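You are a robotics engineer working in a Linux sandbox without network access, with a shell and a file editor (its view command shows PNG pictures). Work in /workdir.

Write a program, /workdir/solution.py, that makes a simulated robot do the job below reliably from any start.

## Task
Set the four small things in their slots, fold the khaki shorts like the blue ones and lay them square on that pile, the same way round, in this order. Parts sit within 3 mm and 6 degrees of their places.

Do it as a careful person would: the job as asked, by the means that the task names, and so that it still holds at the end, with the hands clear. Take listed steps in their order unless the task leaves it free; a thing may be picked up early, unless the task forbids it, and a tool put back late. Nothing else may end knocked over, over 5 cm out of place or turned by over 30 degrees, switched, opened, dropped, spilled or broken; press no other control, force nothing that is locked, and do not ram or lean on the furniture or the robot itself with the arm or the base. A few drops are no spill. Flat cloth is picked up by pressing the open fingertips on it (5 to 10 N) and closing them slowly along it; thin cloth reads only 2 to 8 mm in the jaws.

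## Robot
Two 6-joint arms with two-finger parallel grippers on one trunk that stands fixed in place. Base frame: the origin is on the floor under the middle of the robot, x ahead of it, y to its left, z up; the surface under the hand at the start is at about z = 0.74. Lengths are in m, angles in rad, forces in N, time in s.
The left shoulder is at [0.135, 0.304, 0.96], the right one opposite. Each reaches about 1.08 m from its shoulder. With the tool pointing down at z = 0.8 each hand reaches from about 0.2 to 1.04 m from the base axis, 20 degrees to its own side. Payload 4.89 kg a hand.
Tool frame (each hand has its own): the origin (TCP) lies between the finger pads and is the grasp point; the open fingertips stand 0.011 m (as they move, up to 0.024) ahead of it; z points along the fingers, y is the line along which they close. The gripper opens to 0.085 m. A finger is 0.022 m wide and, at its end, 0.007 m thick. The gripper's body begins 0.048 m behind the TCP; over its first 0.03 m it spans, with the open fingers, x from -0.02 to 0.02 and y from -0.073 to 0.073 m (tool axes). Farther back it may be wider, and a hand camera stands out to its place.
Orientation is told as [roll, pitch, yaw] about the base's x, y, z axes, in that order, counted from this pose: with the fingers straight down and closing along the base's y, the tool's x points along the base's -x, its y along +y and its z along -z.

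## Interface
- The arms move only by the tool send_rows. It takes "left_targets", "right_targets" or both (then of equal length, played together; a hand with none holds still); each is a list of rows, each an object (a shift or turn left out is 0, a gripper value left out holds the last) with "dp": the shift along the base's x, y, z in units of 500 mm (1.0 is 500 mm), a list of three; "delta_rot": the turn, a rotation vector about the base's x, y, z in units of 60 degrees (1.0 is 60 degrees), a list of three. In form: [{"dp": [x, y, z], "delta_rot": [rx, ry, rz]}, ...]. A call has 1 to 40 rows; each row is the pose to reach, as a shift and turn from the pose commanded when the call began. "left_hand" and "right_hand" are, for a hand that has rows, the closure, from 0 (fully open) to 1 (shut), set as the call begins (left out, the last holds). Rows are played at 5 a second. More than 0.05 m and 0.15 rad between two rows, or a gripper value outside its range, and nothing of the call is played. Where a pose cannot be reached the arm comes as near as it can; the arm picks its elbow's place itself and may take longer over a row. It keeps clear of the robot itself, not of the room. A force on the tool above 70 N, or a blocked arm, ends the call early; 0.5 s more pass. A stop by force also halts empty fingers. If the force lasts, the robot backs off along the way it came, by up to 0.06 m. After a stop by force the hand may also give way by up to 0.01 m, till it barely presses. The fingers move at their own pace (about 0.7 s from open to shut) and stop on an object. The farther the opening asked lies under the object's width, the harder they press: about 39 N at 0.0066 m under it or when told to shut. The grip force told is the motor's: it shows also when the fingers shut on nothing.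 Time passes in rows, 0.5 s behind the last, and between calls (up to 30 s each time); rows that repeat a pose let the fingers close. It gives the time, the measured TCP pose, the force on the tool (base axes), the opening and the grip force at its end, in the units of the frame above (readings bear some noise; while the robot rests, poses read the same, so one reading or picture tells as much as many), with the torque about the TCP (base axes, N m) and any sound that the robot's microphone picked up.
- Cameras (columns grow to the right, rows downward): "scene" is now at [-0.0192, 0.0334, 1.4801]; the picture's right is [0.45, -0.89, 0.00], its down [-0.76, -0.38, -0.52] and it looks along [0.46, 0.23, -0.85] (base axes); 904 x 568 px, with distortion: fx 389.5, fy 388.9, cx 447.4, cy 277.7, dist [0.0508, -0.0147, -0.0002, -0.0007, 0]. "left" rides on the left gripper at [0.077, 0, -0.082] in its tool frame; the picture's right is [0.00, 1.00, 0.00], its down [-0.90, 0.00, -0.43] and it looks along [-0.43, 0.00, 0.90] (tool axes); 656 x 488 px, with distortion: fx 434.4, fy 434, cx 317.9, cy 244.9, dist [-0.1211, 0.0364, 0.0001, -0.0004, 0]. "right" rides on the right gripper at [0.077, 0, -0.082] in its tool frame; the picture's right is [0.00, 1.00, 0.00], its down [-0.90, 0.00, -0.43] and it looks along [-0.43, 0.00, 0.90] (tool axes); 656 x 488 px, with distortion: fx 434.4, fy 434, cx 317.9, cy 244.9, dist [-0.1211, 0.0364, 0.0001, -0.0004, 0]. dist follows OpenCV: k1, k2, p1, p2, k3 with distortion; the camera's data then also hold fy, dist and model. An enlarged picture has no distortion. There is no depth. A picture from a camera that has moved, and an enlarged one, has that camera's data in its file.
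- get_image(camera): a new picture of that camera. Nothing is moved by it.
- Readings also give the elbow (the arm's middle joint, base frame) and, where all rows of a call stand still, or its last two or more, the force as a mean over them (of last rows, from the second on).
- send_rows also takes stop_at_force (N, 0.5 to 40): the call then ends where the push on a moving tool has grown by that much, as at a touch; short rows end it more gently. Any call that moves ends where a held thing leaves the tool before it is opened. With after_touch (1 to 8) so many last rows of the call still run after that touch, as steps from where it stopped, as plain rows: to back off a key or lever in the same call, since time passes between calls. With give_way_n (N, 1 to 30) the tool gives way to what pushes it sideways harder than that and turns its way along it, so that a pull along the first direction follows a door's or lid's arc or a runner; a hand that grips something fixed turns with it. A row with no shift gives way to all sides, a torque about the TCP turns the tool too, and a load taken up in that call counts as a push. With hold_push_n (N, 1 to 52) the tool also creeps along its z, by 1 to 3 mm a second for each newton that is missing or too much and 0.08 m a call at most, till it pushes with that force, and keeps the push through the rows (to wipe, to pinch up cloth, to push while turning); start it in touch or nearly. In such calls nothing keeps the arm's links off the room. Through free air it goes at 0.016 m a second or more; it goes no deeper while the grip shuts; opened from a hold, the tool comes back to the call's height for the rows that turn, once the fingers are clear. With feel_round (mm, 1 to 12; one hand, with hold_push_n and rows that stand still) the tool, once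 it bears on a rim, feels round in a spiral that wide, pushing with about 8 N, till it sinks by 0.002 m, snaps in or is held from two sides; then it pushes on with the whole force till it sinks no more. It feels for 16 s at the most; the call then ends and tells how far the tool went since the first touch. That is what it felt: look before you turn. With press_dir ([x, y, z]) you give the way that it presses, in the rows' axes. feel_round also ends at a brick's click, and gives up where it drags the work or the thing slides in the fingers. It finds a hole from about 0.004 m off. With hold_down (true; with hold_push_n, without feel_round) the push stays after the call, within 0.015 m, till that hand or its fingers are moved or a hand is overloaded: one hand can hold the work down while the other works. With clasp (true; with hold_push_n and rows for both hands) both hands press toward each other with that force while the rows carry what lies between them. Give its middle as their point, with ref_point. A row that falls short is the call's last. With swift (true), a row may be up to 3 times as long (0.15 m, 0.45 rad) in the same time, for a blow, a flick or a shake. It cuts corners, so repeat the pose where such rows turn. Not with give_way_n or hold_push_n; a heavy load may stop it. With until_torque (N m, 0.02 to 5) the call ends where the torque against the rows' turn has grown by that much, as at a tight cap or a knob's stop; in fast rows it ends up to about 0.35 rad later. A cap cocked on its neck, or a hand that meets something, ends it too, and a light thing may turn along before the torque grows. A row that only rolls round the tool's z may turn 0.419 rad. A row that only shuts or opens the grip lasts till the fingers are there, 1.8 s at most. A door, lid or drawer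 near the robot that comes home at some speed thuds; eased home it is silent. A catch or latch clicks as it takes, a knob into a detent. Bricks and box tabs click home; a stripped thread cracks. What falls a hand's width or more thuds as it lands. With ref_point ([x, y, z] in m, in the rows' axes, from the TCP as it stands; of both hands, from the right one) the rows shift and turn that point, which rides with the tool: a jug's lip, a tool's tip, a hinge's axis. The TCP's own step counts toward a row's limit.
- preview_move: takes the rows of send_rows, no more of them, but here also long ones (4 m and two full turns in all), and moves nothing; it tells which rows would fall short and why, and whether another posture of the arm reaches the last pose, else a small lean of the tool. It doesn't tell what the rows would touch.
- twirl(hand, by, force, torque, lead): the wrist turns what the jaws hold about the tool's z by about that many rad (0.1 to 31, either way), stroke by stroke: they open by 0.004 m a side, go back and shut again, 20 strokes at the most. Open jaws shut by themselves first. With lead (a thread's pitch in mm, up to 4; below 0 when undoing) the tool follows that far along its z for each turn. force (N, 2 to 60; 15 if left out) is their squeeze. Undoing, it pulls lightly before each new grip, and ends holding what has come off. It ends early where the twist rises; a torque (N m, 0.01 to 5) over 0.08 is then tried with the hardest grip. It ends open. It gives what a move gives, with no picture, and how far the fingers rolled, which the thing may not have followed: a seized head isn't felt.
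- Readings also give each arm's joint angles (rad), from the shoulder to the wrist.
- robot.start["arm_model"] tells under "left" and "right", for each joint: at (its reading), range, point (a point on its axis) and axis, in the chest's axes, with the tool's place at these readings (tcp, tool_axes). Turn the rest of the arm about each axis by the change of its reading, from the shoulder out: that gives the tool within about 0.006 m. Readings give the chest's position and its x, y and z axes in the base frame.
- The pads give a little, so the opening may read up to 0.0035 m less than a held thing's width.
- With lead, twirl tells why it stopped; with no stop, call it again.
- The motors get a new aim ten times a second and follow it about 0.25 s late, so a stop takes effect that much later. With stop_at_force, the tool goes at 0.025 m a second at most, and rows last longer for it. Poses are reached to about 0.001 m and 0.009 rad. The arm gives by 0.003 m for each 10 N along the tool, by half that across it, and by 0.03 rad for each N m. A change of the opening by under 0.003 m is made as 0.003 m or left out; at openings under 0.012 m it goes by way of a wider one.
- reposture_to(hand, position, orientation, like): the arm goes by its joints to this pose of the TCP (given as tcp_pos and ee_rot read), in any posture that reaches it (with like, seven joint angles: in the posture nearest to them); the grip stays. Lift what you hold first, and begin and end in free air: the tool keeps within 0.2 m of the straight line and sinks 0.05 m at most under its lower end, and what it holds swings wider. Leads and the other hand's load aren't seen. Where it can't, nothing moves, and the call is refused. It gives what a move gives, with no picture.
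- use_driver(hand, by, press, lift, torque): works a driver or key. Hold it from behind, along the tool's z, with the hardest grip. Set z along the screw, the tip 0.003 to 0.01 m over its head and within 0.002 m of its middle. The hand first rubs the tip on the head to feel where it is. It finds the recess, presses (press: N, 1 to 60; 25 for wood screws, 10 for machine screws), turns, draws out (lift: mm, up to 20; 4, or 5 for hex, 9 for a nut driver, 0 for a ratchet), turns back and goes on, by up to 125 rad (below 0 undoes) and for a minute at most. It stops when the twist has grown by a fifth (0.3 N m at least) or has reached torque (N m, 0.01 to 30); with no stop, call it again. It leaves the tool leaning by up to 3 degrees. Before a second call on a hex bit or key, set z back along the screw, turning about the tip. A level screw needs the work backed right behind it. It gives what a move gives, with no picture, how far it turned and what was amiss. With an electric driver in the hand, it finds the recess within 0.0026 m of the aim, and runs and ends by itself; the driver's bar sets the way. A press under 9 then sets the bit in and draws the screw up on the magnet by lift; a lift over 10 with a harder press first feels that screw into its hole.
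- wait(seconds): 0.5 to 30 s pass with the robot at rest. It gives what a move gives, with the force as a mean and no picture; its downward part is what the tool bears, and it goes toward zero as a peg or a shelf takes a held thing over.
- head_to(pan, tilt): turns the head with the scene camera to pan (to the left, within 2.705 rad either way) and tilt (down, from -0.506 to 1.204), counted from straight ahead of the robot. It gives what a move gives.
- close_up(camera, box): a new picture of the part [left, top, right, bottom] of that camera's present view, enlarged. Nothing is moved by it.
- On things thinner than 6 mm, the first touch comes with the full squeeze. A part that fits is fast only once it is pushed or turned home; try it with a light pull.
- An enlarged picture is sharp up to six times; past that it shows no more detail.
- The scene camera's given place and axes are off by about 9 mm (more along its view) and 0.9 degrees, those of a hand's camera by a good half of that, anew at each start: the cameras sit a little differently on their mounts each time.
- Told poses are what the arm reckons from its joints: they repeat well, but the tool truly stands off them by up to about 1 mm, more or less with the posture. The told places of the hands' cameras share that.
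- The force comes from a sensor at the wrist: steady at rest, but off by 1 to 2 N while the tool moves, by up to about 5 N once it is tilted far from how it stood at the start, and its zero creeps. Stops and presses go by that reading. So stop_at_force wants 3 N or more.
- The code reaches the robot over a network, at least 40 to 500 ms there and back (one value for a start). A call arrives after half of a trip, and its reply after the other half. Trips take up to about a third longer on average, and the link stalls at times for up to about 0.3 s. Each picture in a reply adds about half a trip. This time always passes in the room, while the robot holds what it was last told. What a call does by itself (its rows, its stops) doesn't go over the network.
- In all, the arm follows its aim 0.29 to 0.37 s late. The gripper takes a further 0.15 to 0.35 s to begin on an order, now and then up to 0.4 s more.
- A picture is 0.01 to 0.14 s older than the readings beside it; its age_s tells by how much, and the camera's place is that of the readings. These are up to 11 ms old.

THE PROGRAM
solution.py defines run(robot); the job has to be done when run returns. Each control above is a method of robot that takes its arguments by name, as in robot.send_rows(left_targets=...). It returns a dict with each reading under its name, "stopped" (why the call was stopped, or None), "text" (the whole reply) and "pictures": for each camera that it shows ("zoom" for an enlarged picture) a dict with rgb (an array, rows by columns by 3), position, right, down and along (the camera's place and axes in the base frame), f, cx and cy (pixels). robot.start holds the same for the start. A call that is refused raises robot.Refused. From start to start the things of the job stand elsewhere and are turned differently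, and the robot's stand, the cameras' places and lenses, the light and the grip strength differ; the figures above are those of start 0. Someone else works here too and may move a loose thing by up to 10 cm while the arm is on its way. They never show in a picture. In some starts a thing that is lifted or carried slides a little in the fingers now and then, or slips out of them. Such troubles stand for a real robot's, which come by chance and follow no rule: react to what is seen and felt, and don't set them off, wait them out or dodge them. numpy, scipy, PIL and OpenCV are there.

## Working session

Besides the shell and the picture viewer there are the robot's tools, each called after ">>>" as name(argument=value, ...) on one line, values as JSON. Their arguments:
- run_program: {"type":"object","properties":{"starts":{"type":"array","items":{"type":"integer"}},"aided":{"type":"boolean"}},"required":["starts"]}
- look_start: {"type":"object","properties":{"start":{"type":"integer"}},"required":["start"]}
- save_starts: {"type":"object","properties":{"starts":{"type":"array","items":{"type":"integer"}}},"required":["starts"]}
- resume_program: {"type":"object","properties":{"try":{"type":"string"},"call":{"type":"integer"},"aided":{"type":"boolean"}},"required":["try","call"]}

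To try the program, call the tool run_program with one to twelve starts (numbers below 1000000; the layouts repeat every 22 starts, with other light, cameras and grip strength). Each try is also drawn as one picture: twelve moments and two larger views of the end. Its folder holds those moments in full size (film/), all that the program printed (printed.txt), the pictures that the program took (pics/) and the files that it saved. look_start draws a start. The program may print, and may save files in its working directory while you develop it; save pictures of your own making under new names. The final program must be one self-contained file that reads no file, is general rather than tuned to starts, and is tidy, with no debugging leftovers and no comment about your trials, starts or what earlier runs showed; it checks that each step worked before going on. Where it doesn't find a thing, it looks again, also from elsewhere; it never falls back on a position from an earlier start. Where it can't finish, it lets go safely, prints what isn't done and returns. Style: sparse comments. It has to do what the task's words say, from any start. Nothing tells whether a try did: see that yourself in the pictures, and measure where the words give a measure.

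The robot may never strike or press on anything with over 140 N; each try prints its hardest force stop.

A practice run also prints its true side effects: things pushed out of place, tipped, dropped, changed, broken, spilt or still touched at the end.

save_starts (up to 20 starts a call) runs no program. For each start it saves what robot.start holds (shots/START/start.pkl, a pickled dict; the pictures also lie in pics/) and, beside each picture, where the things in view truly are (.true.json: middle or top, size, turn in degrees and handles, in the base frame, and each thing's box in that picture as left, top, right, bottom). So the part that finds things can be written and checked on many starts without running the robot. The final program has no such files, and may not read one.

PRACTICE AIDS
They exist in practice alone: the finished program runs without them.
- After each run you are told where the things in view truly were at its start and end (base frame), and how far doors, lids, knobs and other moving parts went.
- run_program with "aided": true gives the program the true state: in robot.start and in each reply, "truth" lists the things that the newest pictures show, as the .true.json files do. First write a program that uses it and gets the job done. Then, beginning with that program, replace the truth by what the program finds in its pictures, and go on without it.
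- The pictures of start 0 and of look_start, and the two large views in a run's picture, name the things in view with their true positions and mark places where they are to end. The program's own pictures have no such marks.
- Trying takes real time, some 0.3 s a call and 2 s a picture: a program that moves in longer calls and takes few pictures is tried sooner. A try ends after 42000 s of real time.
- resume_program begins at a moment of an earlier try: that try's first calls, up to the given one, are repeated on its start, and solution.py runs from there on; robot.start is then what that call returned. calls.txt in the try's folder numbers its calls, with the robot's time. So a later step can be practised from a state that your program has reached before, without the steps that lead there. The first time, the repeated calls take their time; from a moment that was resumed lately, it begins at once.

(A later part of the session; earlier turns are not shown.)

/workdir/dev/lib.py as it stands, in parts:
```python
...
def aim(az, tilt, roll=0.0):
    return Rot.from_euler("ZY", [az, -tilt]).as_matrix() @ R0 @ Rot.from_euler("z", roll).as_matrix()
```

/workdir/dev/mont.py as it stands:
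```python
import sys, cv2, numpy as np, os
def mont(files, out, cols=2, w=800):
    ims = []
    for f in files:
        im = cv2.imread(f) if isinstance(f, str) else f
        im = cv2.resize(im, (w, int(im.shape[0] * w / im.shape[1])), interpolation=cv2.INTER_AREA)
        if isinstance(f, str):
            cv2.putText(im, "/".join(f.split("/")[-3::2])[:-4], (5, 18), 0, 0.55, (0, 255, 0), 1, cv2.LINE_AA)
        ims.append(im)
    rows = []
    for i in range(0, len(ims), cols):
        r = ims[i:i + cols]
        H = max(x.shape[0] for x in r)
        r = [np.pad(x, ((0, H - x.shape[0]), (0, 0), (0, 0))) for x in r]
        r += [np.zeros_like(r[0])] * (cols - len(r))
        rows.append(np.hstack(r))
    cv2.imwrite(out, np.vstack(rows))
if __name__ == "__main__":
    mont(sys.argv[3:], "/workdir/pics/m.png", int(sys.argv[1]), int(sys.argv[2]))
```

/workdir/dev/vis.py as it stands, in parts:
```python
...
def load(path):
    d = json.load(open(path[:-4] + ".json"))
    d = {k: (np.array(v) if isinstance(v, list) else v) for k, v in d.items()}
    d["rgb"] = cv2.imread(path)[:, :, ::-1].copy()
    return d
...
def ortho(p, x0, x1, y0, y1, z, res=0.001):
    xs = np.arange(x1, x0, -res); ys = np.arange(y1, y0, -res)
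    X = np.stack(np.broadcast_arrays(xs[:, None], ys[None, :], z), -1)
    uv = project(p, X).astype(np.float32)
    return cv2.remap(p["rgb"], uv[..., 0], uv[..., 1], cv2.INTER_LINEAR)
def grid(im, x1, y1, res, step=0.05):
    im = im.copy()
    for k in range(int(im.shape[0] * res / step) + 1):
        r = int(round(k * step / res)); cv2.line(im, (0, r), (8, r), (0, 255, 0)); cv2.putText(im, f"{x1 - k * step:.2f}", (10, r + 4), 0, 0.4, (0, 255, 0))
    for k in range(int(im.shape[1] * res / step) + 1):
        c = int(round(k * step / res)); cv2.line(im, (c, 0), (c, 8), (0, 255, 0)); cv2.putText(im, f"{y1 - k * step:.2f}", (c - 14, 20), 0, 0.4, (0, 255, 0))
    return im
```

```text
[60.5|1806] press | L [0.7313, 0.0366, 0.7542] [-0.2, 1.3, 5.9] 0.0858 R [0.4497, -0.0002, 1.1498] [0.0, -0.3, 0.6] 0.0851 
[64.8|1982] pinch | L [0.7322, 0.0361, 0.7685] [2.2, 0.8, 7.8] 0.0077 R [0.4497, -0.0002, 1.1498] [0.0, -0.6, 0.7] 0.0851 
[67.5|2072] lift | L [0.7306, 0.0351, 0.9452] [0.0, 0.2, -1.2] 0.007 R [0.4498, -0.0002, 1.1498] [0.3, -0.2, 1.0] 0.0851 
   cloth {'centre': [0.59, 0.1, 0.806], 'top_z': 0.959, 'own_corners': [[0.282, 0.157, 0.784], [0.767, -0.007, 0.741], [0.766, 0.015, 0.953], [0.635, 0.128, 0.815]], 'lies_open': 0.31, 'neck': [0.674, 0.054, 0.919]}

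start 9: the program ran to its end; ended at 66 s after 45 calls; force stops 0; side effects: shorts is still touched; picture: runs/008_start9/film.png
truly, at the start (base frame, m): sorting magnet middle [0.368, 0.03, 0.762], turned 116.0 degrees; yellow chalk middle [0.366, 0.207, 0.761], turned 127.0 degrees; insulating tape middle [0.243, 0.035, 0.759], turned 103.0 degrees; rubbing stone middle [0.268, 0.216, 0.762], turned -131.0 degrees; khaki work shorts middle [0.322, -0.149, 0.775], its own corners (two of the hem, then the upper outer ends) [[0.31, -0.198, 0.741], [0.431, -0.188, 0.741], [0.438, -0.079, 0.744], [0.289, -0.058, 0.743]], the middle of its top edge [0.394, -0.127, 0.741], 18% lying open; slotted caddy middle [0.473, 0.13, 0.759], turned -90.0 degrees; small board middle [0.395, 0.13, 0.746], turned -90.0 degrees
truly, at the end (base frame, m): sorting magnet middle [0.368, 0.03, 0.762], turned 116.0 degrees; yellow chalk middle [0.366, 0.207, 0.761], turned 127.0 degrees; insulating tape middle [0.243, 0.035, 0.759], turned 103.0 degrees; rubbing stone middle [0.268, 0.216, 0.762], turned -131.0 degrees; khaki work shorts middle [0.612, -0.124, 0.776], its own corners (two of the hem, then the upper outer ends) [[0.673, -0.136, 0.741], [0.739, -0.138, 0.84], [0.702, -0.011, 0.743], [0.663, -0.045, 0.742]], the middle of its top edge [0.677, -0.088, 0.744], 20% lying open; slotted caddy middle [0.473, 0.13, 0.759], turned -90.0 degrees; small board middle [0.395, 0.13, 0.746], turned -90.0 degrees
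| L [0.5805, 0.0299, 1.7196] [2.2, 2.0, -0.3] 0.0 R [0.4699, -0.2506, 1.05] [3.7, 1.7, 1.5] 0.0852 
   cloth {'centre': [0.608, -0.121, 0.762], 'top_z': 0.81, 'own_corners': [[0.675, -0.133, 0.741], [0.733, -0.075, 0.741], [0.697, -0.005, 0.741], [0.661, -0.042, 0.741]], 'lies_open': 0.21, 'neck': [0.677, -0.084, 0.744]}
held 3 second corner 1
[31.8|1013] took | L [0.5818, 0.0308, 1.7197] [1.8, 2.2, -0.1] 0.0 R [0.6174, -0.1675, 0.8938] [3.9, 1.7, 0.8] 0.0 
[35.1|1026] spread 0.8404719160560212 | L [0.6009, 0.5206, 1.2996] [1.4, 0.4, 1.8] 0.0 R [0.5997, -0.3199, 1.3002] [2.0, 0.4, 0.1] 0.0 
   cloth {'centre': [0.608, -0.121, 0.762], 'top_z': 0.81, 'own_corners': [[0.675, -0.133, 0.741], [0.733, -0.075, 0.741], [0.697, -0.005, 0.741], [0.661, -0.042, 0.741]], 'lies_open': 0.21, 'neck': [0.677, -0.084, 0.744]}
[38.6|1039] far | L [0.8014, 0.9693, 1.2504] [1.8, 0.8, 2.1] 0.0 R [0.7995, 0.1301, 1.2503] [2.3, 0.4, 0.3] 0.0 
   cloth {'centre': [0.608, -0.121, 0.762], 'top_z': 0.81, 'own_corners': [[0.675, -0.133, 0.741], [0.733, -0.075, 0.741], [0.697, -0.005, 0.741], [0.661, -0.042, 0.741]], 'lies_open': 0.21, 'neck': [0.677, -0.084, 0.744]}
[46.8|1065] laid | L [0.2533, 0.971, 0.7995] [0.0, 0.1, 0.2] 0.0 R [0.252, 0.1297, 0.8006] [0.3, 0.1, -0.2] 0.0 
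[51.2|1077] clear | L [0.5514, 0.6502, 1.2493] [-0.6, 0.3, -0.6] 0.0852 R [0.4508, -0.0009, 1.1502] [0.1, 0.2, -0.2] 0.0852 
   cloth {'centre': [0.608, -0.121, 0.762], 'top_z': 0.81, 'own_corners': [[0.675, -0.133, 0.741], [0.733, -0.075, 0.741], [0.697, -0.005, 0.741], [0.661, -0.042, 0.741]], 'lies_open': 0.21, 'neck': [0.677, -0.084, 0.744]}
[55.9|1172] touch 1 0.5 | L [0.6927, -0.0899, 0.7703] [0.6, 0.0, 2.9] 0.0428 R [0.4507, -0.0004, 1.1504] [0.4, 0.3, -0.3] 0.0848 stopped in row 1 (left hand): the force on the tool changed by as much as was asked; the commanded pose now lies on the row's line, as far along as the tool got
[57.5|1242] press | L [0.6923, -0.0904, 0.7696] [1.3, 0.9, 4.6] 0.0428 R [0.4506, -0.0004, 1.1504] [0.2, 0.2, 0.1] 0.0848 
[64.1|1520] pinch | L [0.6926, -0.0893, 0.7703] [0.5, 1.0, 6.2] 0.0064 R [0.4505, -0.0003, 1.1505] [0.2, 0.3, 0.0] 0.0848 
[65.7|1575] lift | L [0.69, -0.0909, 0.9473] [0.2, -0.2, -0.9] 0.0024 R [0.4509, -0.0004, 1.1503] [0.6, 0.0, -0.1] 0.0848 
   cloth {'centre': [0.612, -0.124, 0.776], 'top_z': 0.933, 'own_corners': [[0.673, -0.136, 0.741], [0.744, -0.136, 0.841], [0.702, -0.011, 0.743], [0.663, -0.045, 0.742]], 'lies_open': 0.2, 'neck': [0.677, -0.088, 0.744]}

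start 31: the program ran to its end; ended at 78 s after 45 calls; force stops 0; side effects: shorts is still touched; picture: runs/008_start31/film.png
truly, at the start (base frame, m): sorting magnet middle [0.368, 0.03, 0.762], turned 116.0 degrees; yellow chalk middle [0.366, 0.207, 0.761], turned 127.0 degrees; insulating tape middle [0.243, 0.035, 0.759], turned 103.0 degrees; rubbing stone middle [0.268, 0.216, 0.762], turned -131.0 degrees; khaki work shorts middle [0.322, -0.149, 0.775], its own corners (two of the hem, then the upper outer ends) [[0.31, -0.198, 0.741], [0.431, -0.188, 0.741], [0.438, -0.079, 0.744], [0.289, -0.058, 0.743]], the middle of its top edge [0.394, -0.127, 0.741], 18% lying open; slotted caddy middle [0.473, 0.13, 0.759], turned -90.0 degrees; small board middle [0.395, 0.13, 0.746], turned -90.0 degrees
truly, at the end (base frame, m): sorting magnet middle [0.368, 0.03, 0.762], turned 116.0 degrees; yellow chalk middle [0.366, 0.207, 0.761], turned 127.0 degrees; insulating tape middle [0.243, 0.035, 0.759], turned 103.0 degrees; rubbing stone middle [0.268, 0.216, 0.762], turned -131.0 degrees; khaki work shorts middle [0.503, 0.384, 0.776], its own corners (two of the hem, then the upper outer ends) [[0.441, 0.71, 0.758], [0.506, 0.206, 0.777], [0.595, 0.229, 0.747], [0.643, 0.351, 0.886]], the middle of its top edge [0.587, 0.325, 0.748], 42% lying open; slotted caddy middle [0.473, 0.13, 0.759], turned -90.0 degrees; small board middle [0.395, 0.13, 0.746], turned -90.0 degrees
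 L [0.5801, 0.0298, 1.7199] [0.6, 1.6, -4.1] 0.0036 R [0.4692, -0.2502, 1.0507] [-1.2, 2.1, 5.2] 0.0852 
   cloth {'centre': [0.572, 0.023, 1.334], 'top_z': 1.725, 'own_corners': [[0.599, 0.03, 1.721], [0.534, 0.011, 1.037], [0.559, -0.056, 1.07], [0.631, 0.133, 1.303]], 'lies_open': 0.14, 'neck': [0.643, 0.007, 1.203]}
held 0 second corner 3
[43.2|1478] took | L [0.58, 0.03, 1.7199] [0.8, 1.8, -3.4] 0.0036 R [0.6332, 0.1344, 1.3183] [-2.2, 1.3, 5.1] 0.0072 
[47.0|1618] spread 0.4088759825767143 | L [0.6, 0.3051, 1.3011] [-0.1, 0.3, -0.9] 0.0036 R [0.5999, -0.1044, 1.2997] [0.5, 3.7, 0.4] 0.0041 
   cloth {'centre': [0.601, -0.034, 1.201], 'top_z': 1.336, 'own_corners': [[0.612, 0.317, 1.292], [0.566, -0.216, 1.103], [0.673, -0.192, 1.085], [0.651, -0.027, 0.991]], 'lies_open': 0.24, 'neck': [0.583, -0.152, 1.081]}
[50.0|1714] far | L [0.7551, 0.6539, 1.2612] [-0.9, -2.4, -1.5] 0.0036 R [0.7423, 0.218, 1.2621] [1.1, 5.7, 0.2] 0.0041 
   cloth {'centre': [0.742, 0.298, 1.169], 'top_z': 1.297, 'own_corners': [[0.768, 0.666, 1.252], [0.714, 0.104, 1.064], [0.816, 0.139, 1.044], [0.763, 0.319, 0.958]], 'lies_open': 0.22, 'neck': [0.726, 0.177, 1.042]}
[56.9|1980] laid | L [0.467, 0.7553, 0.8011] [0.6, -0.1, 0.3] 0.0036 R [0.4689, 0.3448, 0.8012] [0.1, 0.0, 0.7] 0.0036 
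[61.0|2089] clear | L [0.5494, 0.6506, 1.2498] [0.7, 0.0, 1.0] 0.0852 R [0.4502, -0.0012, 1.1513] [-0.4, -0.2, -0.4] 0.0847 
   cloth {'centre': [0.49, 0.395, 0.757], 'top_z': 0.81, 'own_corners': [[0.375, 0.725, 0.758], [0.506, 0.206, 0.776], [0.595, 0.229, 0.747], [0.658, 0.37, 0.744]], 'lies_open': 0.45, 'neck': [0.525, 0.288, 0.744]}
[65.8|2140] touch 3 0.5 | L [0.6132, 0.3769, 0.7657] [0.2, 0.8, 2.9] 0.0425 R [0.4503, -0.001, 1.1512] [0.1, 0.1, -0.3] 0.0847 stopped in row 1 (left hand): the force on the tool changed by as much as was asked; the commanded pose now lies on the row's line, as far along as the tool got
[67.8|2196] press | L [0.6132, 0.3771, 0.7652] [-0.6, 0.3, 8.0] 0.0427 R [0.4501, -0.0011, 1.1513] [0.1, 0.2, -0.6] 0.0847 
[74.7|2378] pinch | L [0.6139, 0.3773, 0.7677] [0.5, -0.9, 7.8] 0.0031 R [0.4502, -0.0011, 1.1513] [0.0, 0.0, -0.4] 0.0847 
[77.0|2422] lift | L [0.613, 0.3775, 0.9484] [0.0, 0.3, -0.6] 0.0031 R [0.4502, -0.001, 1.1512] [0.4, -0.3, 0.1] 0.0847 
   cloth {'centre': [0.502, 0.385, 0.777], 'top_z': 0.933, 'own_corners': [[0.441, 0.71, 0.758], [0.506, 0.206, 0.777], [0.595, 0.229, 0.747], [0.642, 0.351, 0.886]], 'lies_open': 0.42, 'neck': [0.586, 0.324, 0.748]}

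start 53: the program ran to its end; ended at 67 s after 45 calls; force stops 0; side effects: shorts is still touched; picture: runs/008_start53/film.png
truly, at the start (base frame, m): sorting magnet middle [0.368, 0.03, 0.762], turned 116.0 degrees; yellow chalk middle [0.366, 0.207, 0.761], turned 127.0 degrees; insulating tape middle [0.243, 0.035, 0.759], turned 103.0 degrees; rubbing stone middle [0.268, 0.216, 0.762], turned -131.0 degrees; khaki work shorts middle [0.322, -0.149, 0.775], its own corners (two of the hem, then the upper outer ends) [[0.31, -0.198, 0.741], [0.431, -0.188, 0.741], [0.438, -0.079, 0.744], [0.289, -0.058, 0.743]], the middle of its top edge [0.394, -0.127, 0.741], 18% lying open; slotted caddy middle [0.473, 0.13, 0.759], turned -90.0 degrees; small board middle [0.395, 0.13, 0.746], turned -90.0 degrees
truly, at the end (base frame, m): sorting magnet middle [0.368, 0.03, 0.762], turned 116.0 degrees; yellow chalk middle [0.355, 0.199, 0.761], turned 135.0 degrees; insulating tape middle [0.243, 0.035, 0.759], turned 103.0 degrees; rubbing stone middle [0.268, 0.216, 0.762], turned -131.0 degrees; khaki work shorts middle [0.571, 0.532, 0.776], its own corners (two of the hem, then the upper outer ends) [[0.35, 0.82, 0.765], [0.421, 0.231, 0.765], [0.761, 0.391, 0.937], [0.788, 0.649, 0.754]], the middle of its top edge [0.753, 0.484, 0.798], 68% lying open; slotted caddy middle [0.473, 0.13, 0.759], turned -90.0 degrees; small board middle [0.395, 0.13, 0.746], turned -90.0 degrees
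 0.0307, 1.72] [-3.3, -2.4, -2.3] 0.0027 R [0.4695, -0.2504, 1.0502] [0.4, -6.0, 1.7] 0.0853 
   cloth {'centre': [0.576, 0.001, 1.34], 'top_z': 1.724, 'own_corners': [[0.608, 0.036, 1.724], [0.532, -0.006, 1.046], [0.514, -0.078, 1.083], [0.608, 0.06, 1.289]], 'lies_open': 0.12, 'neck': [0.646, -0.053, 1.207]}
held 0 second corner 1
[38.0|1233] took | L [0.5798, 0.03, 1.7205] [-3.3, -1.9, -2.2] 0.0027 R [0.5342, -0.0043, 1.0711] [-0.3, -6.4, 1.5] 0.0024 
[41.3|1335] spread 0.6415010939666891 | L [0.5999, 0.4212, 1.3011] [-0.1, -2.9, -0.3] 0.0024 R [0.5993, -0.2208, 1.3] [-2.5, -2.0, -0.4] 0.0024 
   cloth {'centre': [0.597, 0.109, 1.097], 'top_z': 1.313, 'own_corners': [[0.617, 0.443, 1.293], [0.61, -0.253, 1.288], [0.575, -0.036, 0.866], [0.653, 0.254, 0.876]], 'lies_open': 0.2, 'neck': [0.533, 0.121, 0.886]}
[44.4|1424] far | L [0.8, 0.8709, 1.2506] [-0.8, -4.1, -0.7] 0.0024 R [0.7818, 0.1902, 1.2529] [-1.9, -0.2, 0.3] 0.0024 
   cloth {'centre': [0.798, 0.538, 1.075], 'top_z': 1.262, 'own_corners': [[0.817, 0.893, 1.243], [0.792, 0.159, 1.24], [0.833, 0.417, 0.85], [0.819, 0.67, 0.852]], 'lies_open': 0.22, 'neck': [0.752, 0.553, 0.877]}
[50.7|1587] laid | L [0.3601, 0.872, 0.8021] [4.5, -0.2, 6.5] 0.0027 R [0.3591, 0.2291, 0.8013] [-0.1, 1.1, 1.6] 0.0024 
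[55.4|1695] clear | L [0.5503, 0.6501, 1.2489] [-0.1, 1.1, -0.5] 0.0853 R [0.45, -0.0005, 1.1514] [-0.6, 0.0, 0.7] 0.0853 
   cloth {'centre': [0.53, 0.556, 0.746], 'top_z': 0.781, 'own_corners': [[0.318, 0.808, 0.753], [0.308, 0.234, 0.765], [0.762, 0.393, 0.748], [0.758, 0.726, 0.755]], 'lies_open': 0.8, 'neck': [0.745, 0.553, 0.742]}
[59.5|1732] touch 2 0.5 | L [0.7251, 0.4195, 0.7651] [-0.4, 0.3, 2.8] 0.0425 R [0.4498, -0.0003, 1.1513] [-0.9, -0.4, 0.1] 0.0853 stopped in row 1 (left hand): the force on the tool changed by as much as was asked; the commanded pose now lies on the row's line, as far along as the tool got
[61.2|1772] press | L [0.7252, 0.4196, 0.7646] [-1.5, 0.2, 7.1] 0.0428 R [0.4496, -0.0004, 1.1514] [-0.9, -0.3, 0.6] 0.0853 
[64.8|1883] pinch | L [0.7259, 0.4195, 0.7667] [-0.5, 0.5, 6.8] 0.0048 R [0.4496, -0.0004, 1.1514] [-0.9, -0.3, 0.3] 0.0853 
[66.7|1950] lift | L [0.725, 0.4194, 0.9492] [-0.4, 0.6, -1.5] 0.0048 R [0.4499, -0.0002, 1.1513] [-1.0, -0.8, 0.2] 0.0853 
   cloth {'centre': [0.571, 0.532, 0.777], 'top_z': 0.945, 'own_corners': [[0.35, 0.82, 0.765], [0.421, 0.231, 0.765], [0.761, 0.391, 0.937], [0.788, 0.649, 0.755]], 'lies_open': 0.68, 'neck': [0.753, 0.484, 0.799]}

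start 6: the program ran to its end; ended at 77 s after 45 calls; force stops 0; side effects: shorts is still touched; picture: runs/008_start6/film.png
truly, at the start (base frame, m): sorting magnet middle [0.404, 0.103, 0.762], turned -172.0 degrees; yellow chalk middle [0.443, 0.2, 0.758], turned 84.0 degrees; insulating tape middle [0.397, -0.02, 0.761], turned -170.0 degrees; rubbing stone middle [0.373, 0.161, 0.762], turned 154.0 degrees; khaki work shorts middle [0.461, 0.596, 0.775], its own corners (two of the hem, then the upper outer ends) [[0.413, 0.61, 0.741], [0.42, 0.489, 0.741], [0.529, 0.48, 0.744], [0.553, 0.628, 0.743]], the middle of its top edge [0.482, 0.524, 0.741], 17% lying open; slotted caddy middle [0.573, 0.08, 0.759], turned -90.0 degrees; small board middle [0.495, 0.08, 0.746], turned -90.0 degrees
truly, at the end (base frame, m): sorting magnet middle [0.404, 0.103, 0.762], turned -172.0 degrees; yellow chalk middle [0.443, 0.2, 0.758], turned 84.0 degrees; insulating tape middle [0.397, -0.02, 0.761], turned -170.0 degrees; rubbing stone middle [0.373, 0.161, 0.762], turned 154.0 degrees; khaki work shorts middle [0.626, 0.137, 0.857], its own corners (two of the hem, then the upper outer ends) [[0.551, 0.208, 0.742], [0.549, 0.091, 0.775], [0.597, 0.068, 0.804], [0.685, 0.059, 0.797]], the middle of its top edge [0.654, 0.055, 0.859], 16% lying open; slotted caddy middle [0.573, 0.08, 0.759], turned -90.0 degrees; small board middle [0.495, 0.08, 0.746], turned -90.0 degrees
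: [0.593, 0.029, 0.762]}
[33.1|1113] hang2 | L [0.4696, 0.2498, 1.0506] [1.2, -0.9, -1.4] 0.0851 R [0.5798, -0.0306, 1.72] [-1.4, -0.5, 0.0] 0.0 
   cloth {'centre': [0.606, 0.151, 0.774], 'top_z': 0.815, 'own_corners': [[0.55, 0.207, 0.741], [0.426, 0.084, 0.754], [0.502, 0.054, 0.771], [0.7, 0.073, 0.742]], 'lies_open': 0.24, 'neck': [0.593, 0.029, 0.762]}
held 2 second corner 0
[39.1|1134] took | L [0.4759, 0.2492, 1.0255] [1.5, -0.8, -1.3] 0.0 R [0.5799, -0.0304, 1.7202] [-1.4, -0.8, 0.0] 0.0 
[41.1|1143] spread 0.7458027520457965 | L [0.4917, 0.3055, 1.0293] [1.5, -1.2, -1.0] 0.0 R [0.5831, -0.1027, 1.69] [-1.5, -0.8, 0.3] 0.0 
   cloth {'centre': [0.606, 0.151, 0.774], 'top_z': 0.815, 'own_corners': [[0.55, 0.207, 0.741], [0.426, 0.084, 0.754], [0.502, 0.054, 0.771], [0.7, 0.073, 0.742]], 'lies_open': 0.24, 'neck': [0.593, 0.029, 0.762]}
[46.0|1160] far | L [0.8008, 0.8719, 1.2509] [1.3, 0.3, -0.6] 0.0 R [0.8, 0.1264, 1.2506] [0.1, -1.2, 0.9] 0.0 
   cloth {'centre': [0.606, 0.151, 0.774], 'top_z': 0.815, 'own_corners': [[0.55, 0.207, 0.741], [0.426, 0.084, 0.754], [0.502, 0.054, 0.771], [0.7, 0.073, 0.742]], 'lies_open': 0.24, 'neck': [0.593, 0.029, 0.762]}
[55.6|1194] laid | L [0.2529, 0.873, 0.7995] [-0.1, -0.3, 0.5] 0.0 R [0.2512, 0.1279, 0.7998] [0.2, -0.1, 0.1] 0.0 
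[61.8|1210] clear | L [0.5501, 0.6013, 1.2497] [-0.1, -0.1, 0.7] 0.0851 R [0.4503, 0.0012, 1.1498] [-0.3, -0.2, -0.2] 0.0851 
   cloth {'centre': [0.606, 0.151, 0.774], 'top_z': 0.815, 'own_corners': [[0.55, 0.207, 0.741], [0.426, 0.084, 0.754], [0.502, 0.054, 0.771], [0.7, 0.073, 0.742]], 'lies_open': 0.24, 'neck': [0.593, 0.029, 0.762]}
[66.6|1318] touch 3 0.0 | L [0.6662, 0.1034, 0.7845] [0.4, 0.9, 3.0] 0.0855 R [0.4501, 0.0012, 1.15] [0.1, 0.1, -0.4] 0.0851 stopped in row 1 (left hand): the force on the tool changed by as much as was asked; the commanded pose now lies on the row's line, as far along as the tool got
[68.9|1429] press | L [0.6657, 0.1029, 0.7831] [0.7, -0.3, 5.4] 0.0858 R [0.45, 0.0012, 1.15] [-0.1, 0.0, -0.2] 0.0851 
[73.1|1634] pinch | L [0.667, 0.103, 0.789] [3.3, 1.2, 7.4] 0.0111 R [0.45, 0.0012, 1.15] [0.2, -0.1, -0.2] 0.0851 
[76.2|1776] lift | L [0.6655, 0.0999, 0.951] [-0.4, 0.5, -1.9] 0.01 R [0.4501, 0.0012, 1.15] [-0.1, -0.3, -0.2] 0.0851 
   cloth {'centre': [0.626, 0.137, 0.857], 'top_z': 0.979, 'own_corners': [[0.551, 0.208, 0.742], [0.549, 0.091, 0.775], [0.597, 0.068, 0.804], [0.686, 0.059, 0.797]], 'lies_open': 0.16, 'neck': [0.654, 0.055, 0.859]}

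start 28: the program ran to its end; ended at 72 s after 47 calls; force stops 0; side effects: shorts is still touched; picture: runs/008_start28/film.png
truly, at the start (base frame, m): sorting magnet middle [0.404, 0.103, 0.762], turned -172.0 degrees; yellow chalk middle [0.443, 0.2, 0.758], turned 84.0 degrees; insulating tape middle [0.397, -0.02, 0.761], turned -170.0 degrees; rubbing stone middle [0.373, 0.161, 0.762], turned 154.0 degrees; khaki work shorts middle [0.461, 0.596, 0.775], its own corners (two of the hem, then the upper outer ends) [[0.413, 0.61, 0.741], [0.42, 0.489, 0.741], [0.529, 0.48, 0.744], [0.553, 0.628, 0.743]], the middle of its top edge [0.482, 0.524, 0.741], 17% lying open; small board middle [0.495, 0.08, 0.746], turned -90.0 degrees; slotted caddy middle [0.573, 0.08, 0.759], turned -90.0 degrees
truly, at the end (base frame, m): sorting magnet middle [0.404, 0.103, 0.762], turned -172.0 degrees; yellow chalk middle [0.443, 0.2, 0.758], turned 84.0 degrees; insulating tape middle [0.397, -0.02, 0.761], turned -170.0 degrees; rubbing stone middle [0.373, 0.161, 0.762], turned 154.0 degrees; khaki work shorts middle [0.561, 0.163, 0.832], its own corners (two of the hem, then the upper outer ends) [[0.502, 0.159, 0.757], [0.494, 0.089, 0.758], [0.601, 0.199, 0.742], [0.6, 0.286, 0.935]], the middle of its top edge [0.58, 0.23, 0.821], 18% lying open; slotted caddy middle [0.573, 0.08, 0.759], turned -90.0 degrees; small board middle [0.495, 0.08, 0.746], turned -90.0 degrees
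0.684, 0.161, 0.742]}
[35.1|632] hang2 | L [0.4735, 0.2504, 1.0469] [1.0, -0.1, 0.7] 0.0853 R [0.5803, -0.0306, 1.7199] [2.0, -0.6, 2.3] 0.0 
   cloth {'centre': [0.563, 0.145, 0.78], 'top_z': 0.838, 'own_corners': [[0.503, 0.16, 0.755], [0.494, 0.089, 0.757], [0.571, 0.143, 0.768], [0.589, 0.289, 0.742]], 'lies_open': 0.22, 'neck': [0.684, 0.161, 0.742]}
held 2 second corner 0
[39.1|647] took | L [0.4742, 0.2441, 1.0176] [1.0, -0.3, 1.4] 0.0 R [0.5799, -0.0308, 1.7199] [2.1, -0.7, 1.9] 0.0 
[41.5|655] spread 0.7514162724817481 | L [0.4896, 0.2979, 1.0209] [0.9, -0.4, 0.9] 0.0 R [0.5834, -0.1022, 1.6906] [1.8, -0.4, 1.9] 0.0 
   cloth {'centre': [0.563, 0.145, 0.78], 'top_z': 0.838, 'own_corners': [[0.503, 0.16, 0.755], [0.494, 0.089, 0.757], [0.571, 0.143, 0.768], [0.589, 0.289, 0.742]], 'lies_open': 0.22, 'neck': [0.684, 0.161, 0.742]}
[45.7|671] far | L [0.8011, 0.8752, 1.2517] [0.6, 0.7, -0.2] 0.0 R [0.7993, 0.1233, 1.2506] [1.4, -0.8, 1.3] 0.0 
   cloth {'centre': [0.563, 0.145, 0.78], 'top_z': 0.838, 'own_corners': [[0.503, 0.16, 0.755], [0.494, 0.089, 0.757], [0.571, 0.143, 0.768], [0.589, 0.289, 0.742]], 'lies_open': 0.22, 'neck': [0.684, 0.161, 0.742]}
[53.9|697] laid | L [0.253, 0.876, 0.8001] [0.2, -0.1, -0.4] 0.0 R [0.2528, 0.1234, 0.8] [0.0, 0.1, -0.2] 0.0 
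[59.3|711] clear | L [0.5501, 0.5996, 1.2506] [0.3, -0.5, 0.0] 0.0853 R [0.45, -0.0002, 1.1495] [0.0, 0.1, -0.2] 0.0853 
   cloth {'centre': [0.563, 0.145, 0.78], 'top_z': 0.838, 'own_corners': [[0.503, 0.16, 0.755], [0.494, 0.089, 0.757], [0.571, 0.143, 0.768], [0.589, 0.289, 0.742]], 'lies_open': 0.22, 'neck': [0.684, 0.161, 0.742]}
[63.8|805] touch 3 0.0 | L [0.5815, 0.2448, 0.7539] [0.8, -0.1, 2.0] 0.0853 R [0.4501, -0.0003, 1.1494] [0.1, 0.1, 0.0] 0.0853 stopped in row 1 (left hand): the force on the tool changed by as much as was asked; the commanded pose now lies on the row's line, as far along as the tool got
[65.5|870] press | L [0.5818, 0.2448, 0.7532] [0.3, 0.0, 5.8] 0.0856 R [0.4499, -0.0003, 1.1495] [0.2, 0.1, 0.0] 0.0853 
[69.8|1062] pinch | L [0.5819, 0.2443, 0.7675] [1.1, 0.4, 6.6] 0.0081 R [0.4499, -0.0003, 1.1495] [0.2, -0.1, 0.3] 0.0853 
[71.6|1147] lift | L [0.5801, 0.2449, 0.9466] [0.5, -0.3, -2.1] 0.0077 R [0.4502, -0.0002, 1.1494] [0.1, 0.3, -0.5] 0.0853 
   cloth {'centre': [0.561, 0.163, 0.832], 'top_z': 0.976, 'own_corners': [[0.502, 0.159, 0.757], [0.494, 0.089, 0.758], [0.601, 0.199, 0.742], [0.6, 0.286, 0.936]], 'lies_open': 0.18, 'neck': [0.579, 0.231, 0.821]}

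start 50: the program ran to its end; ended at 64 s after 47 calls; force stops 0; side effects: shorts is still touched; picture: runs/008_start50/film.png
truly, at the start (base frame, m): sorting magnet middle [0.404, 0.103, 0.762], turned -172.0 degrees; yellow chalk middle [0.443, 0.2, 0.758], turned 84.0 degrees; insulating tape middle [0.397, -0.02, 0.761], turned -170.0 degrees; rubbing stone middle [0.373, 0.161, 0.762], turned 154.0 degrees; khaki work shorts middle [0.461, 0.596, 0.775], its own corners (two of the hem, then the upper outer ends) [[0.413, 0.61, 0.741], [0.42, 0.489, 0.741], [0.529, 0.48, 0.744], [0.553, 0.628, 0.743]], the middle of its top edge [0.482, 0.524, 0.741], 17% lying open; small board middle [0.495, 0.08, 0.746], turned -90.0 degrees; slotted caddy middle [0.573, 0.08, 0.759], turned -90.0 degrees
truly, at the end (base frame, m): sorting magnet middle [0.404, 0.103, 0.762], turned -172.0 degrees; yellow chalk middle [0.443, 0.2, 0.758], turned 84.0 degrees; insulating tape middle [0.397, -0.02, 0.761], turned -170.0 degrees; rubbing stone middle [0.373, 0.161, 0.762], turned 154.0 degrees; khaki work shorts middle [0.552, 0.311, 0.854], its own corners (two of the hem, then the upper outer ends) [[0.597, 0.348, 0.908], [0.503, 0.235, 0.746], [0.539, 0.275, 0.81], [0.58, 0.267, 0.864]], the middle of its top edge [0.596, 0.319, 0.933], 16% lying open; slotted caddy middle [0.573, 0.08, 0.759], turned -90.0 degrees; small board middle [0.495, 0.08, 0.746], turned -90.0 degrees
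0.4693, 0.25, 1.05] [-3.3, 2.6, -2.2] 0.0851 R [0.5805, -0.0296, 1.7203] [3.4, 1.1, -1.9] 0.0038 
   cloth {'centre': [0.578, -0.003, 1.465], 'top_z': 1.737, 'own_corners': [[0.648, -0.014, 1.728], [0.523, -0.038, 1.077], [0.607, -0.055, 1.345], [0.626, -0.02, 1.714]], 'lies_open': 0.09, 'neck': [0.624, -0.043, 1.538]}
held 3 second corner 0
[37.4|1190] took | L [0.633, -0.0025, 1.7415] [-2.5, 2.7, -0.4] 0.0 R [0.5801, -0.0298, 1.7201] [3.4, 0.9, -3.3] 0.0038 
[40.6|1301] spread 0.05212262067878344 | L [0.6106, 0.1104, 1.3551] [18.4, 21.0, 6.4] 0.0 R [0.5906, 0.0641, 1.3403] [-17.3, -17.4, -11.6] 0.0038 
   cloth {'centre': [0.579, 0.087, 1.082], 'top_z': 1.352, 'own_corners': [[0.656, 0.046, 1.318], [0.491, 0.098, 0.754], [0.635, 0.031, 0.954], [0.626, 0.047, 1.314]], 'lies_open': 0.11, 'neck': [0.637, 0.041, 1.146]}
[41.7|1342] far | L [0.6283, 0.1562, 1.3412] [-1.4, 1.8, 3.1] 0.0 R [0.6007, 0.0745, 1.34] [2.4, 2.0, -7.5] 0.0038 
   cloth {'centre': [0.592, 0.096, 1.082], 'top_z': 1.353, 'own_corners': [[0.665, 0.052, 1.316], [0.489, 0.099, 0.754], [0.654, 0.047, 0.953], [0.634, 0.054, 1.313]], 'lies_open': 0.11, 'neck': [0.648, 0.052, 1.144]}
[47.4|1522] laid | L [0.5454, 0.4012, 1.0981] [27.2, 11.3, 9.8] 0.0 R [0.5228, 0.3203, 1.1064] [-26.2, -9.2, -13.8] 0.0035 
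[51.7|1599] clear | L [0.5471, 0.5968, 1.2498] [0.6, 0.1, 0.7] 0.0851 R [0.4605, 0.0, 1.1538] [-0.5, -0.1, -0.3] 0.0851 
   cloth {'centre': [0.547, 0.316, 0.768], 'top_z': 0.845, 'own_corners': [[0.573, 0.424, 0.781], [0.503, 0.228, 0.742], [0.61, 0.309, 0.764], [0.563, 0.224, 0.778]], 'lies_open': 0.19, 'neck': [0.59, 0.323, 0.762]}
[56.4|1701] touch 2 0.0 | L [0.5627, 0.3116, 0.7708] [0.6, 1.0, 2.5] 0.0858 R [0.4607, -0.0001, 1.1537] [-0.4, 0.4, 0.1] 0.0851 stopped in row 1 (left hand): the force on the tool changed by as much as was asked; the commanded pose now lies on the row's line, as far along as the tool got
[58.1|1761] press | L [0.5625, 0.3113, 0.7687] [0.8, 0.7, 4.4] 0.0858 R [0.4605, -0.0001, 1.1538] [-0.4, 0.2, 0.1] 0.0851 
[62.2|2008] pinch | L [0.5624, 0.3101, 0.7806] [0.2, -1.9, 7.0] 0.0136 R [0.4604, -0.0002, 1.1538] [0.0, 0.3, -0.4] 0.0851 
[63.9|2110] lift | L [0.5647, 0.3146, 0.9481] [0.7, 0.2, -2.1] 0.0129 R [0.4608, 0.0001, 1.1536] [0.0, -0.2, 0.1] 0.0851 
   cloth {'centre': [0.553, 0.312, 0.854], 'top_z': 0.992, 'own_corners': [[0.597, 0.348, 0.909], [0.502, 0.235, 0.745], [0.545, 0.272, 0.813], [0.58, 0.267, 0.864]], 'lies_open': 0.16, 'neck': [0.596, 0.319, 0.933]}
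```

```bash
cd /workdir
ls runs/008_start53/pics/*.png | xargs -n1 basename | tr '\n' ' '; for s in 9 6 28 50; do grep -E "first|took|swapped|released|shut|hang1" runs/008_start$s/printed.txt | cut -c1-150 | head -6; done
```

```text
000_left.png 000_right.png 000_scene.png 009_scene.png 011_left.png 015_left.png 017_scene.png 020_scene.png 022_scene.png 023_right.png 025_right.png 029_right.png 031_scene.png 034_scene.png 040_left.png 041_scene.png 044_left.png 048_left.png 051_left.png 052_scene.png [9.1|358] shut | L [0.4999, 0.3001, 1.1] [2.2, 1.9, -0.5] 0.0852 R [0.3225, -0.1287, 0.8019] [0.3, 0.6, 4.4] 0.0128 
[12.4|542] hang1 | L [0.4999, 0.3, 1.1] [1.9, 1.4, -0.7] 0.0852 R [0.5801, -0.0, 1.4514] [2.5, 1.0, -2.4] 0.0112 
first corner 0
[17.1|758] took | L [0.6988, 0.0361, 1.0837] [1.8, 2.1, -0.3] 0.0 R [0.5797, 0.0001, 1.4505] [2.9, 0.7, -2.1] 0.0112 
[20.4|899] swapped | L [0.5795, 0.0998, 1.5357] [1.6, 2.2, -0.6] 0.0 R [0.5797, -0.16, 1.3044] [2.4, 0.4, -2.7] 0.0112 
[23.7|985] released | L [0.5797, 0.0307, 1.7198] [1.5, 2.3, -0.2] 0.0 R [0.5289, -0.3095, 1.3246] [2.3, 1.1, 0.2] 0.0852 
[10.3|359] shut | L [0.4609, 0.5756, 0.8014] [0.5, -1.7, 5.6] 0.0092 R [0.4999, -0.3004, 1.0999] [-1.3, -0.5, 0.1] 0.0851 
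[15.2|576] hang1 | L [0.5796, -0.0, 1.45] [1.3, -0.3, -3.1] 0.0085 R [0.5001, -0.3005, 1.0999] [-1.5, -0.6, 0.5] 0.0851 
first corner 0
[21.8|828] took | L [0.5799, -0.0003, 1.4502] [0.9, -0.8, -2.6] 0.0085 R [0.5567, 0.0997, 1.0581] [-1.5, -1.1, -0.4] 0.0 
[25.7|980] swapped | L [0.5803, 0.1659, 1.2981] [1.2, -0.7, -3.0] 0.0085 R [0.5795, -0.1069, 1.5414] [-1.4, -0.9, -0.4] 0.0 
[30.2|1103] released | L [0.5296, 0.316, 1.3191] [1.5, -1.0, -0.1] 0.0851 R [0.5798, -0.0303, 1.7197] [-1.3, -0.9, -0.3] 0.0 
[11.9|400] shut | L [0.4606, 0.5761, 0.8209] [0.3, -0.1, 0.6] 0.0056 R [0.4997, -0.3001, 1.1002] [1.6, -0.4, 2.2] 0.0853 
[15.8|532] hang1 | L [0.5776, 0.0136, 1.4434] [0.4, 0.5, 0.9] 0.0 R [0.4995, -0.2997, 1.1004] [1.7, -0.2, 2.1] 0.0853 stopped in row 9 (left hand): th
first corner 3
[24.6|596] took | L [0.5834, 0.0001, 1.6967] [0.8, -0.4, 1.0] 0.0 R [0.5256, 0.0337, 0.9237] [2.5, -0.5, 1.9] 0.0 
[28.6|610] swapped | L [0.5836, 0.1786, 1.2835] [0.8, 0.5, 1.2] 0.0 R [0.5807, -0.1192, 1.5529] [2.0, -0.3, 2.4] 0.0 
[33.2|625] released | L [0.5334, 0.3285, 1.3037] [0.9, 0.3, 0.6] 0.0853 R [0.5792, -0.0308, 1.7204] [1.5, -0.5, 2.0] 0.0 
[9.4|252] shut | L [0.4611, 0.5757, 0.8351] [0.2, 0.1, 0.1] 0.0028 R [0.5001, -0.2998, 1.0997] [3.4, 1.3, 0.8] 0.0851 
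[13.4|394] hang1 | L [0.5789, 0.0, 1.4511] [-2.4, 1.1, -3.4] 0.0028 R [0.4999, -0.2996, 1.0998] [4.2, 1.5, 0.2] 0.0851 
first corner 3
[21.8|642] took | L [0.5804, 0.0001, 1.463] [-3.2, 2.5, -4.8] 0.0028 R [0.5999, -0.0091, 1.0341] [3.3, 0.6, 1.2] 0.0038 
[25.1|774] swapped | L [0.5805, 0.1742, 1.2915] [-3.4, 1.8, -2.6] 0.0028 R [0.5798, -0.1151, 1.5489] [3.2, 1.5, -1.3] 0.0038 
[28.4|895] released | L [0.5296, 0.3235, 1.3114] [-2.8, 1.6, -2.4] 0.0851 R [0.5802, -0.0305, 1.7198] [3.6, 1.3, -1.9] 0.0038 
```

```bash
cd /workdir; grep -h "stopped in row 9" runs/008_start28/printed.txt | cut -c130-400; P=runs/008_start53/pics; python3 dev/mont.py 3 600 $P/009_scene.png $P/011_left.png $P/017_scene.png $P/022_scene.png $P/025_right.png $P/031_scene.png $P/040_left.png $P/048_left.png $P/052_scene.png
```

```text
row 9 (left hand): the held thing left the tool; the commanded pose is now the measured one
```

View /workdir/pics/m.png

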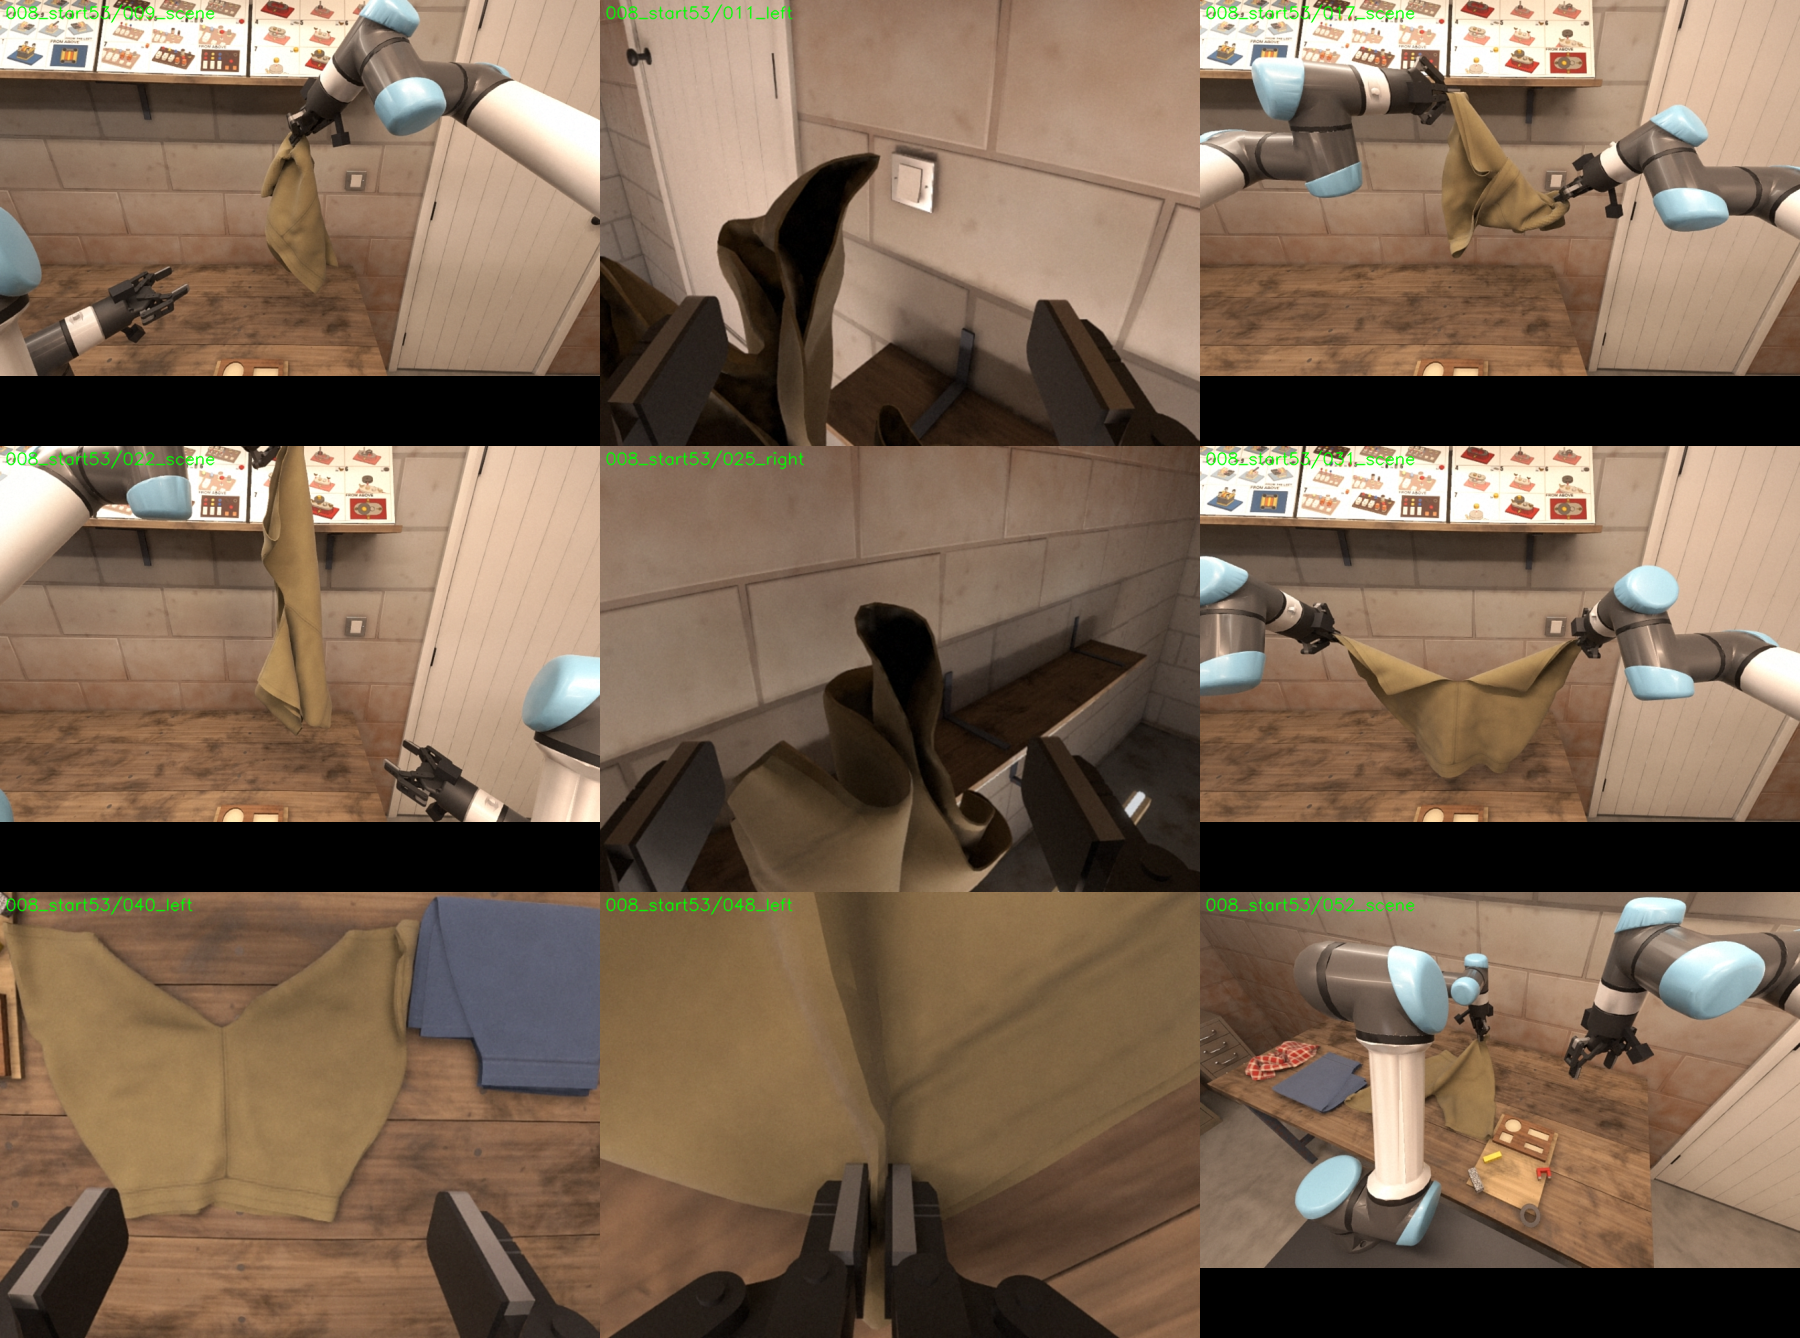

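```bash
cd /workdir; python3 -c "
import sys; sys.path.insert(0,'dev')
from vis import *
from mont import mont
import glob
ims=[]
for s in (0,22,66,88,44,53):
    fs=sorted(glob.glob(f'runs/008_start{s}/pics/0[3-4]*_left.png'))
    f=[f for f in fs if load(f)['position'][2]>1.25 and load(f)['along'][2]<-0.9][0]
    p=load(f); yc=0.55 if s==53 else 0.45
    im=ortho(p,0.25,0.85,yc-0.4,yc+0.4,0.743,0.00125)
    im=np.clip(im*1.5,0,255).astype(np.uint8)
    ims.append(grid(im,0.85,yc+0.4,0.00125,0.1)[:,:,::-1])
mont(ims,'pics/m.png',3,640)
"
```

```text
(no output)
```

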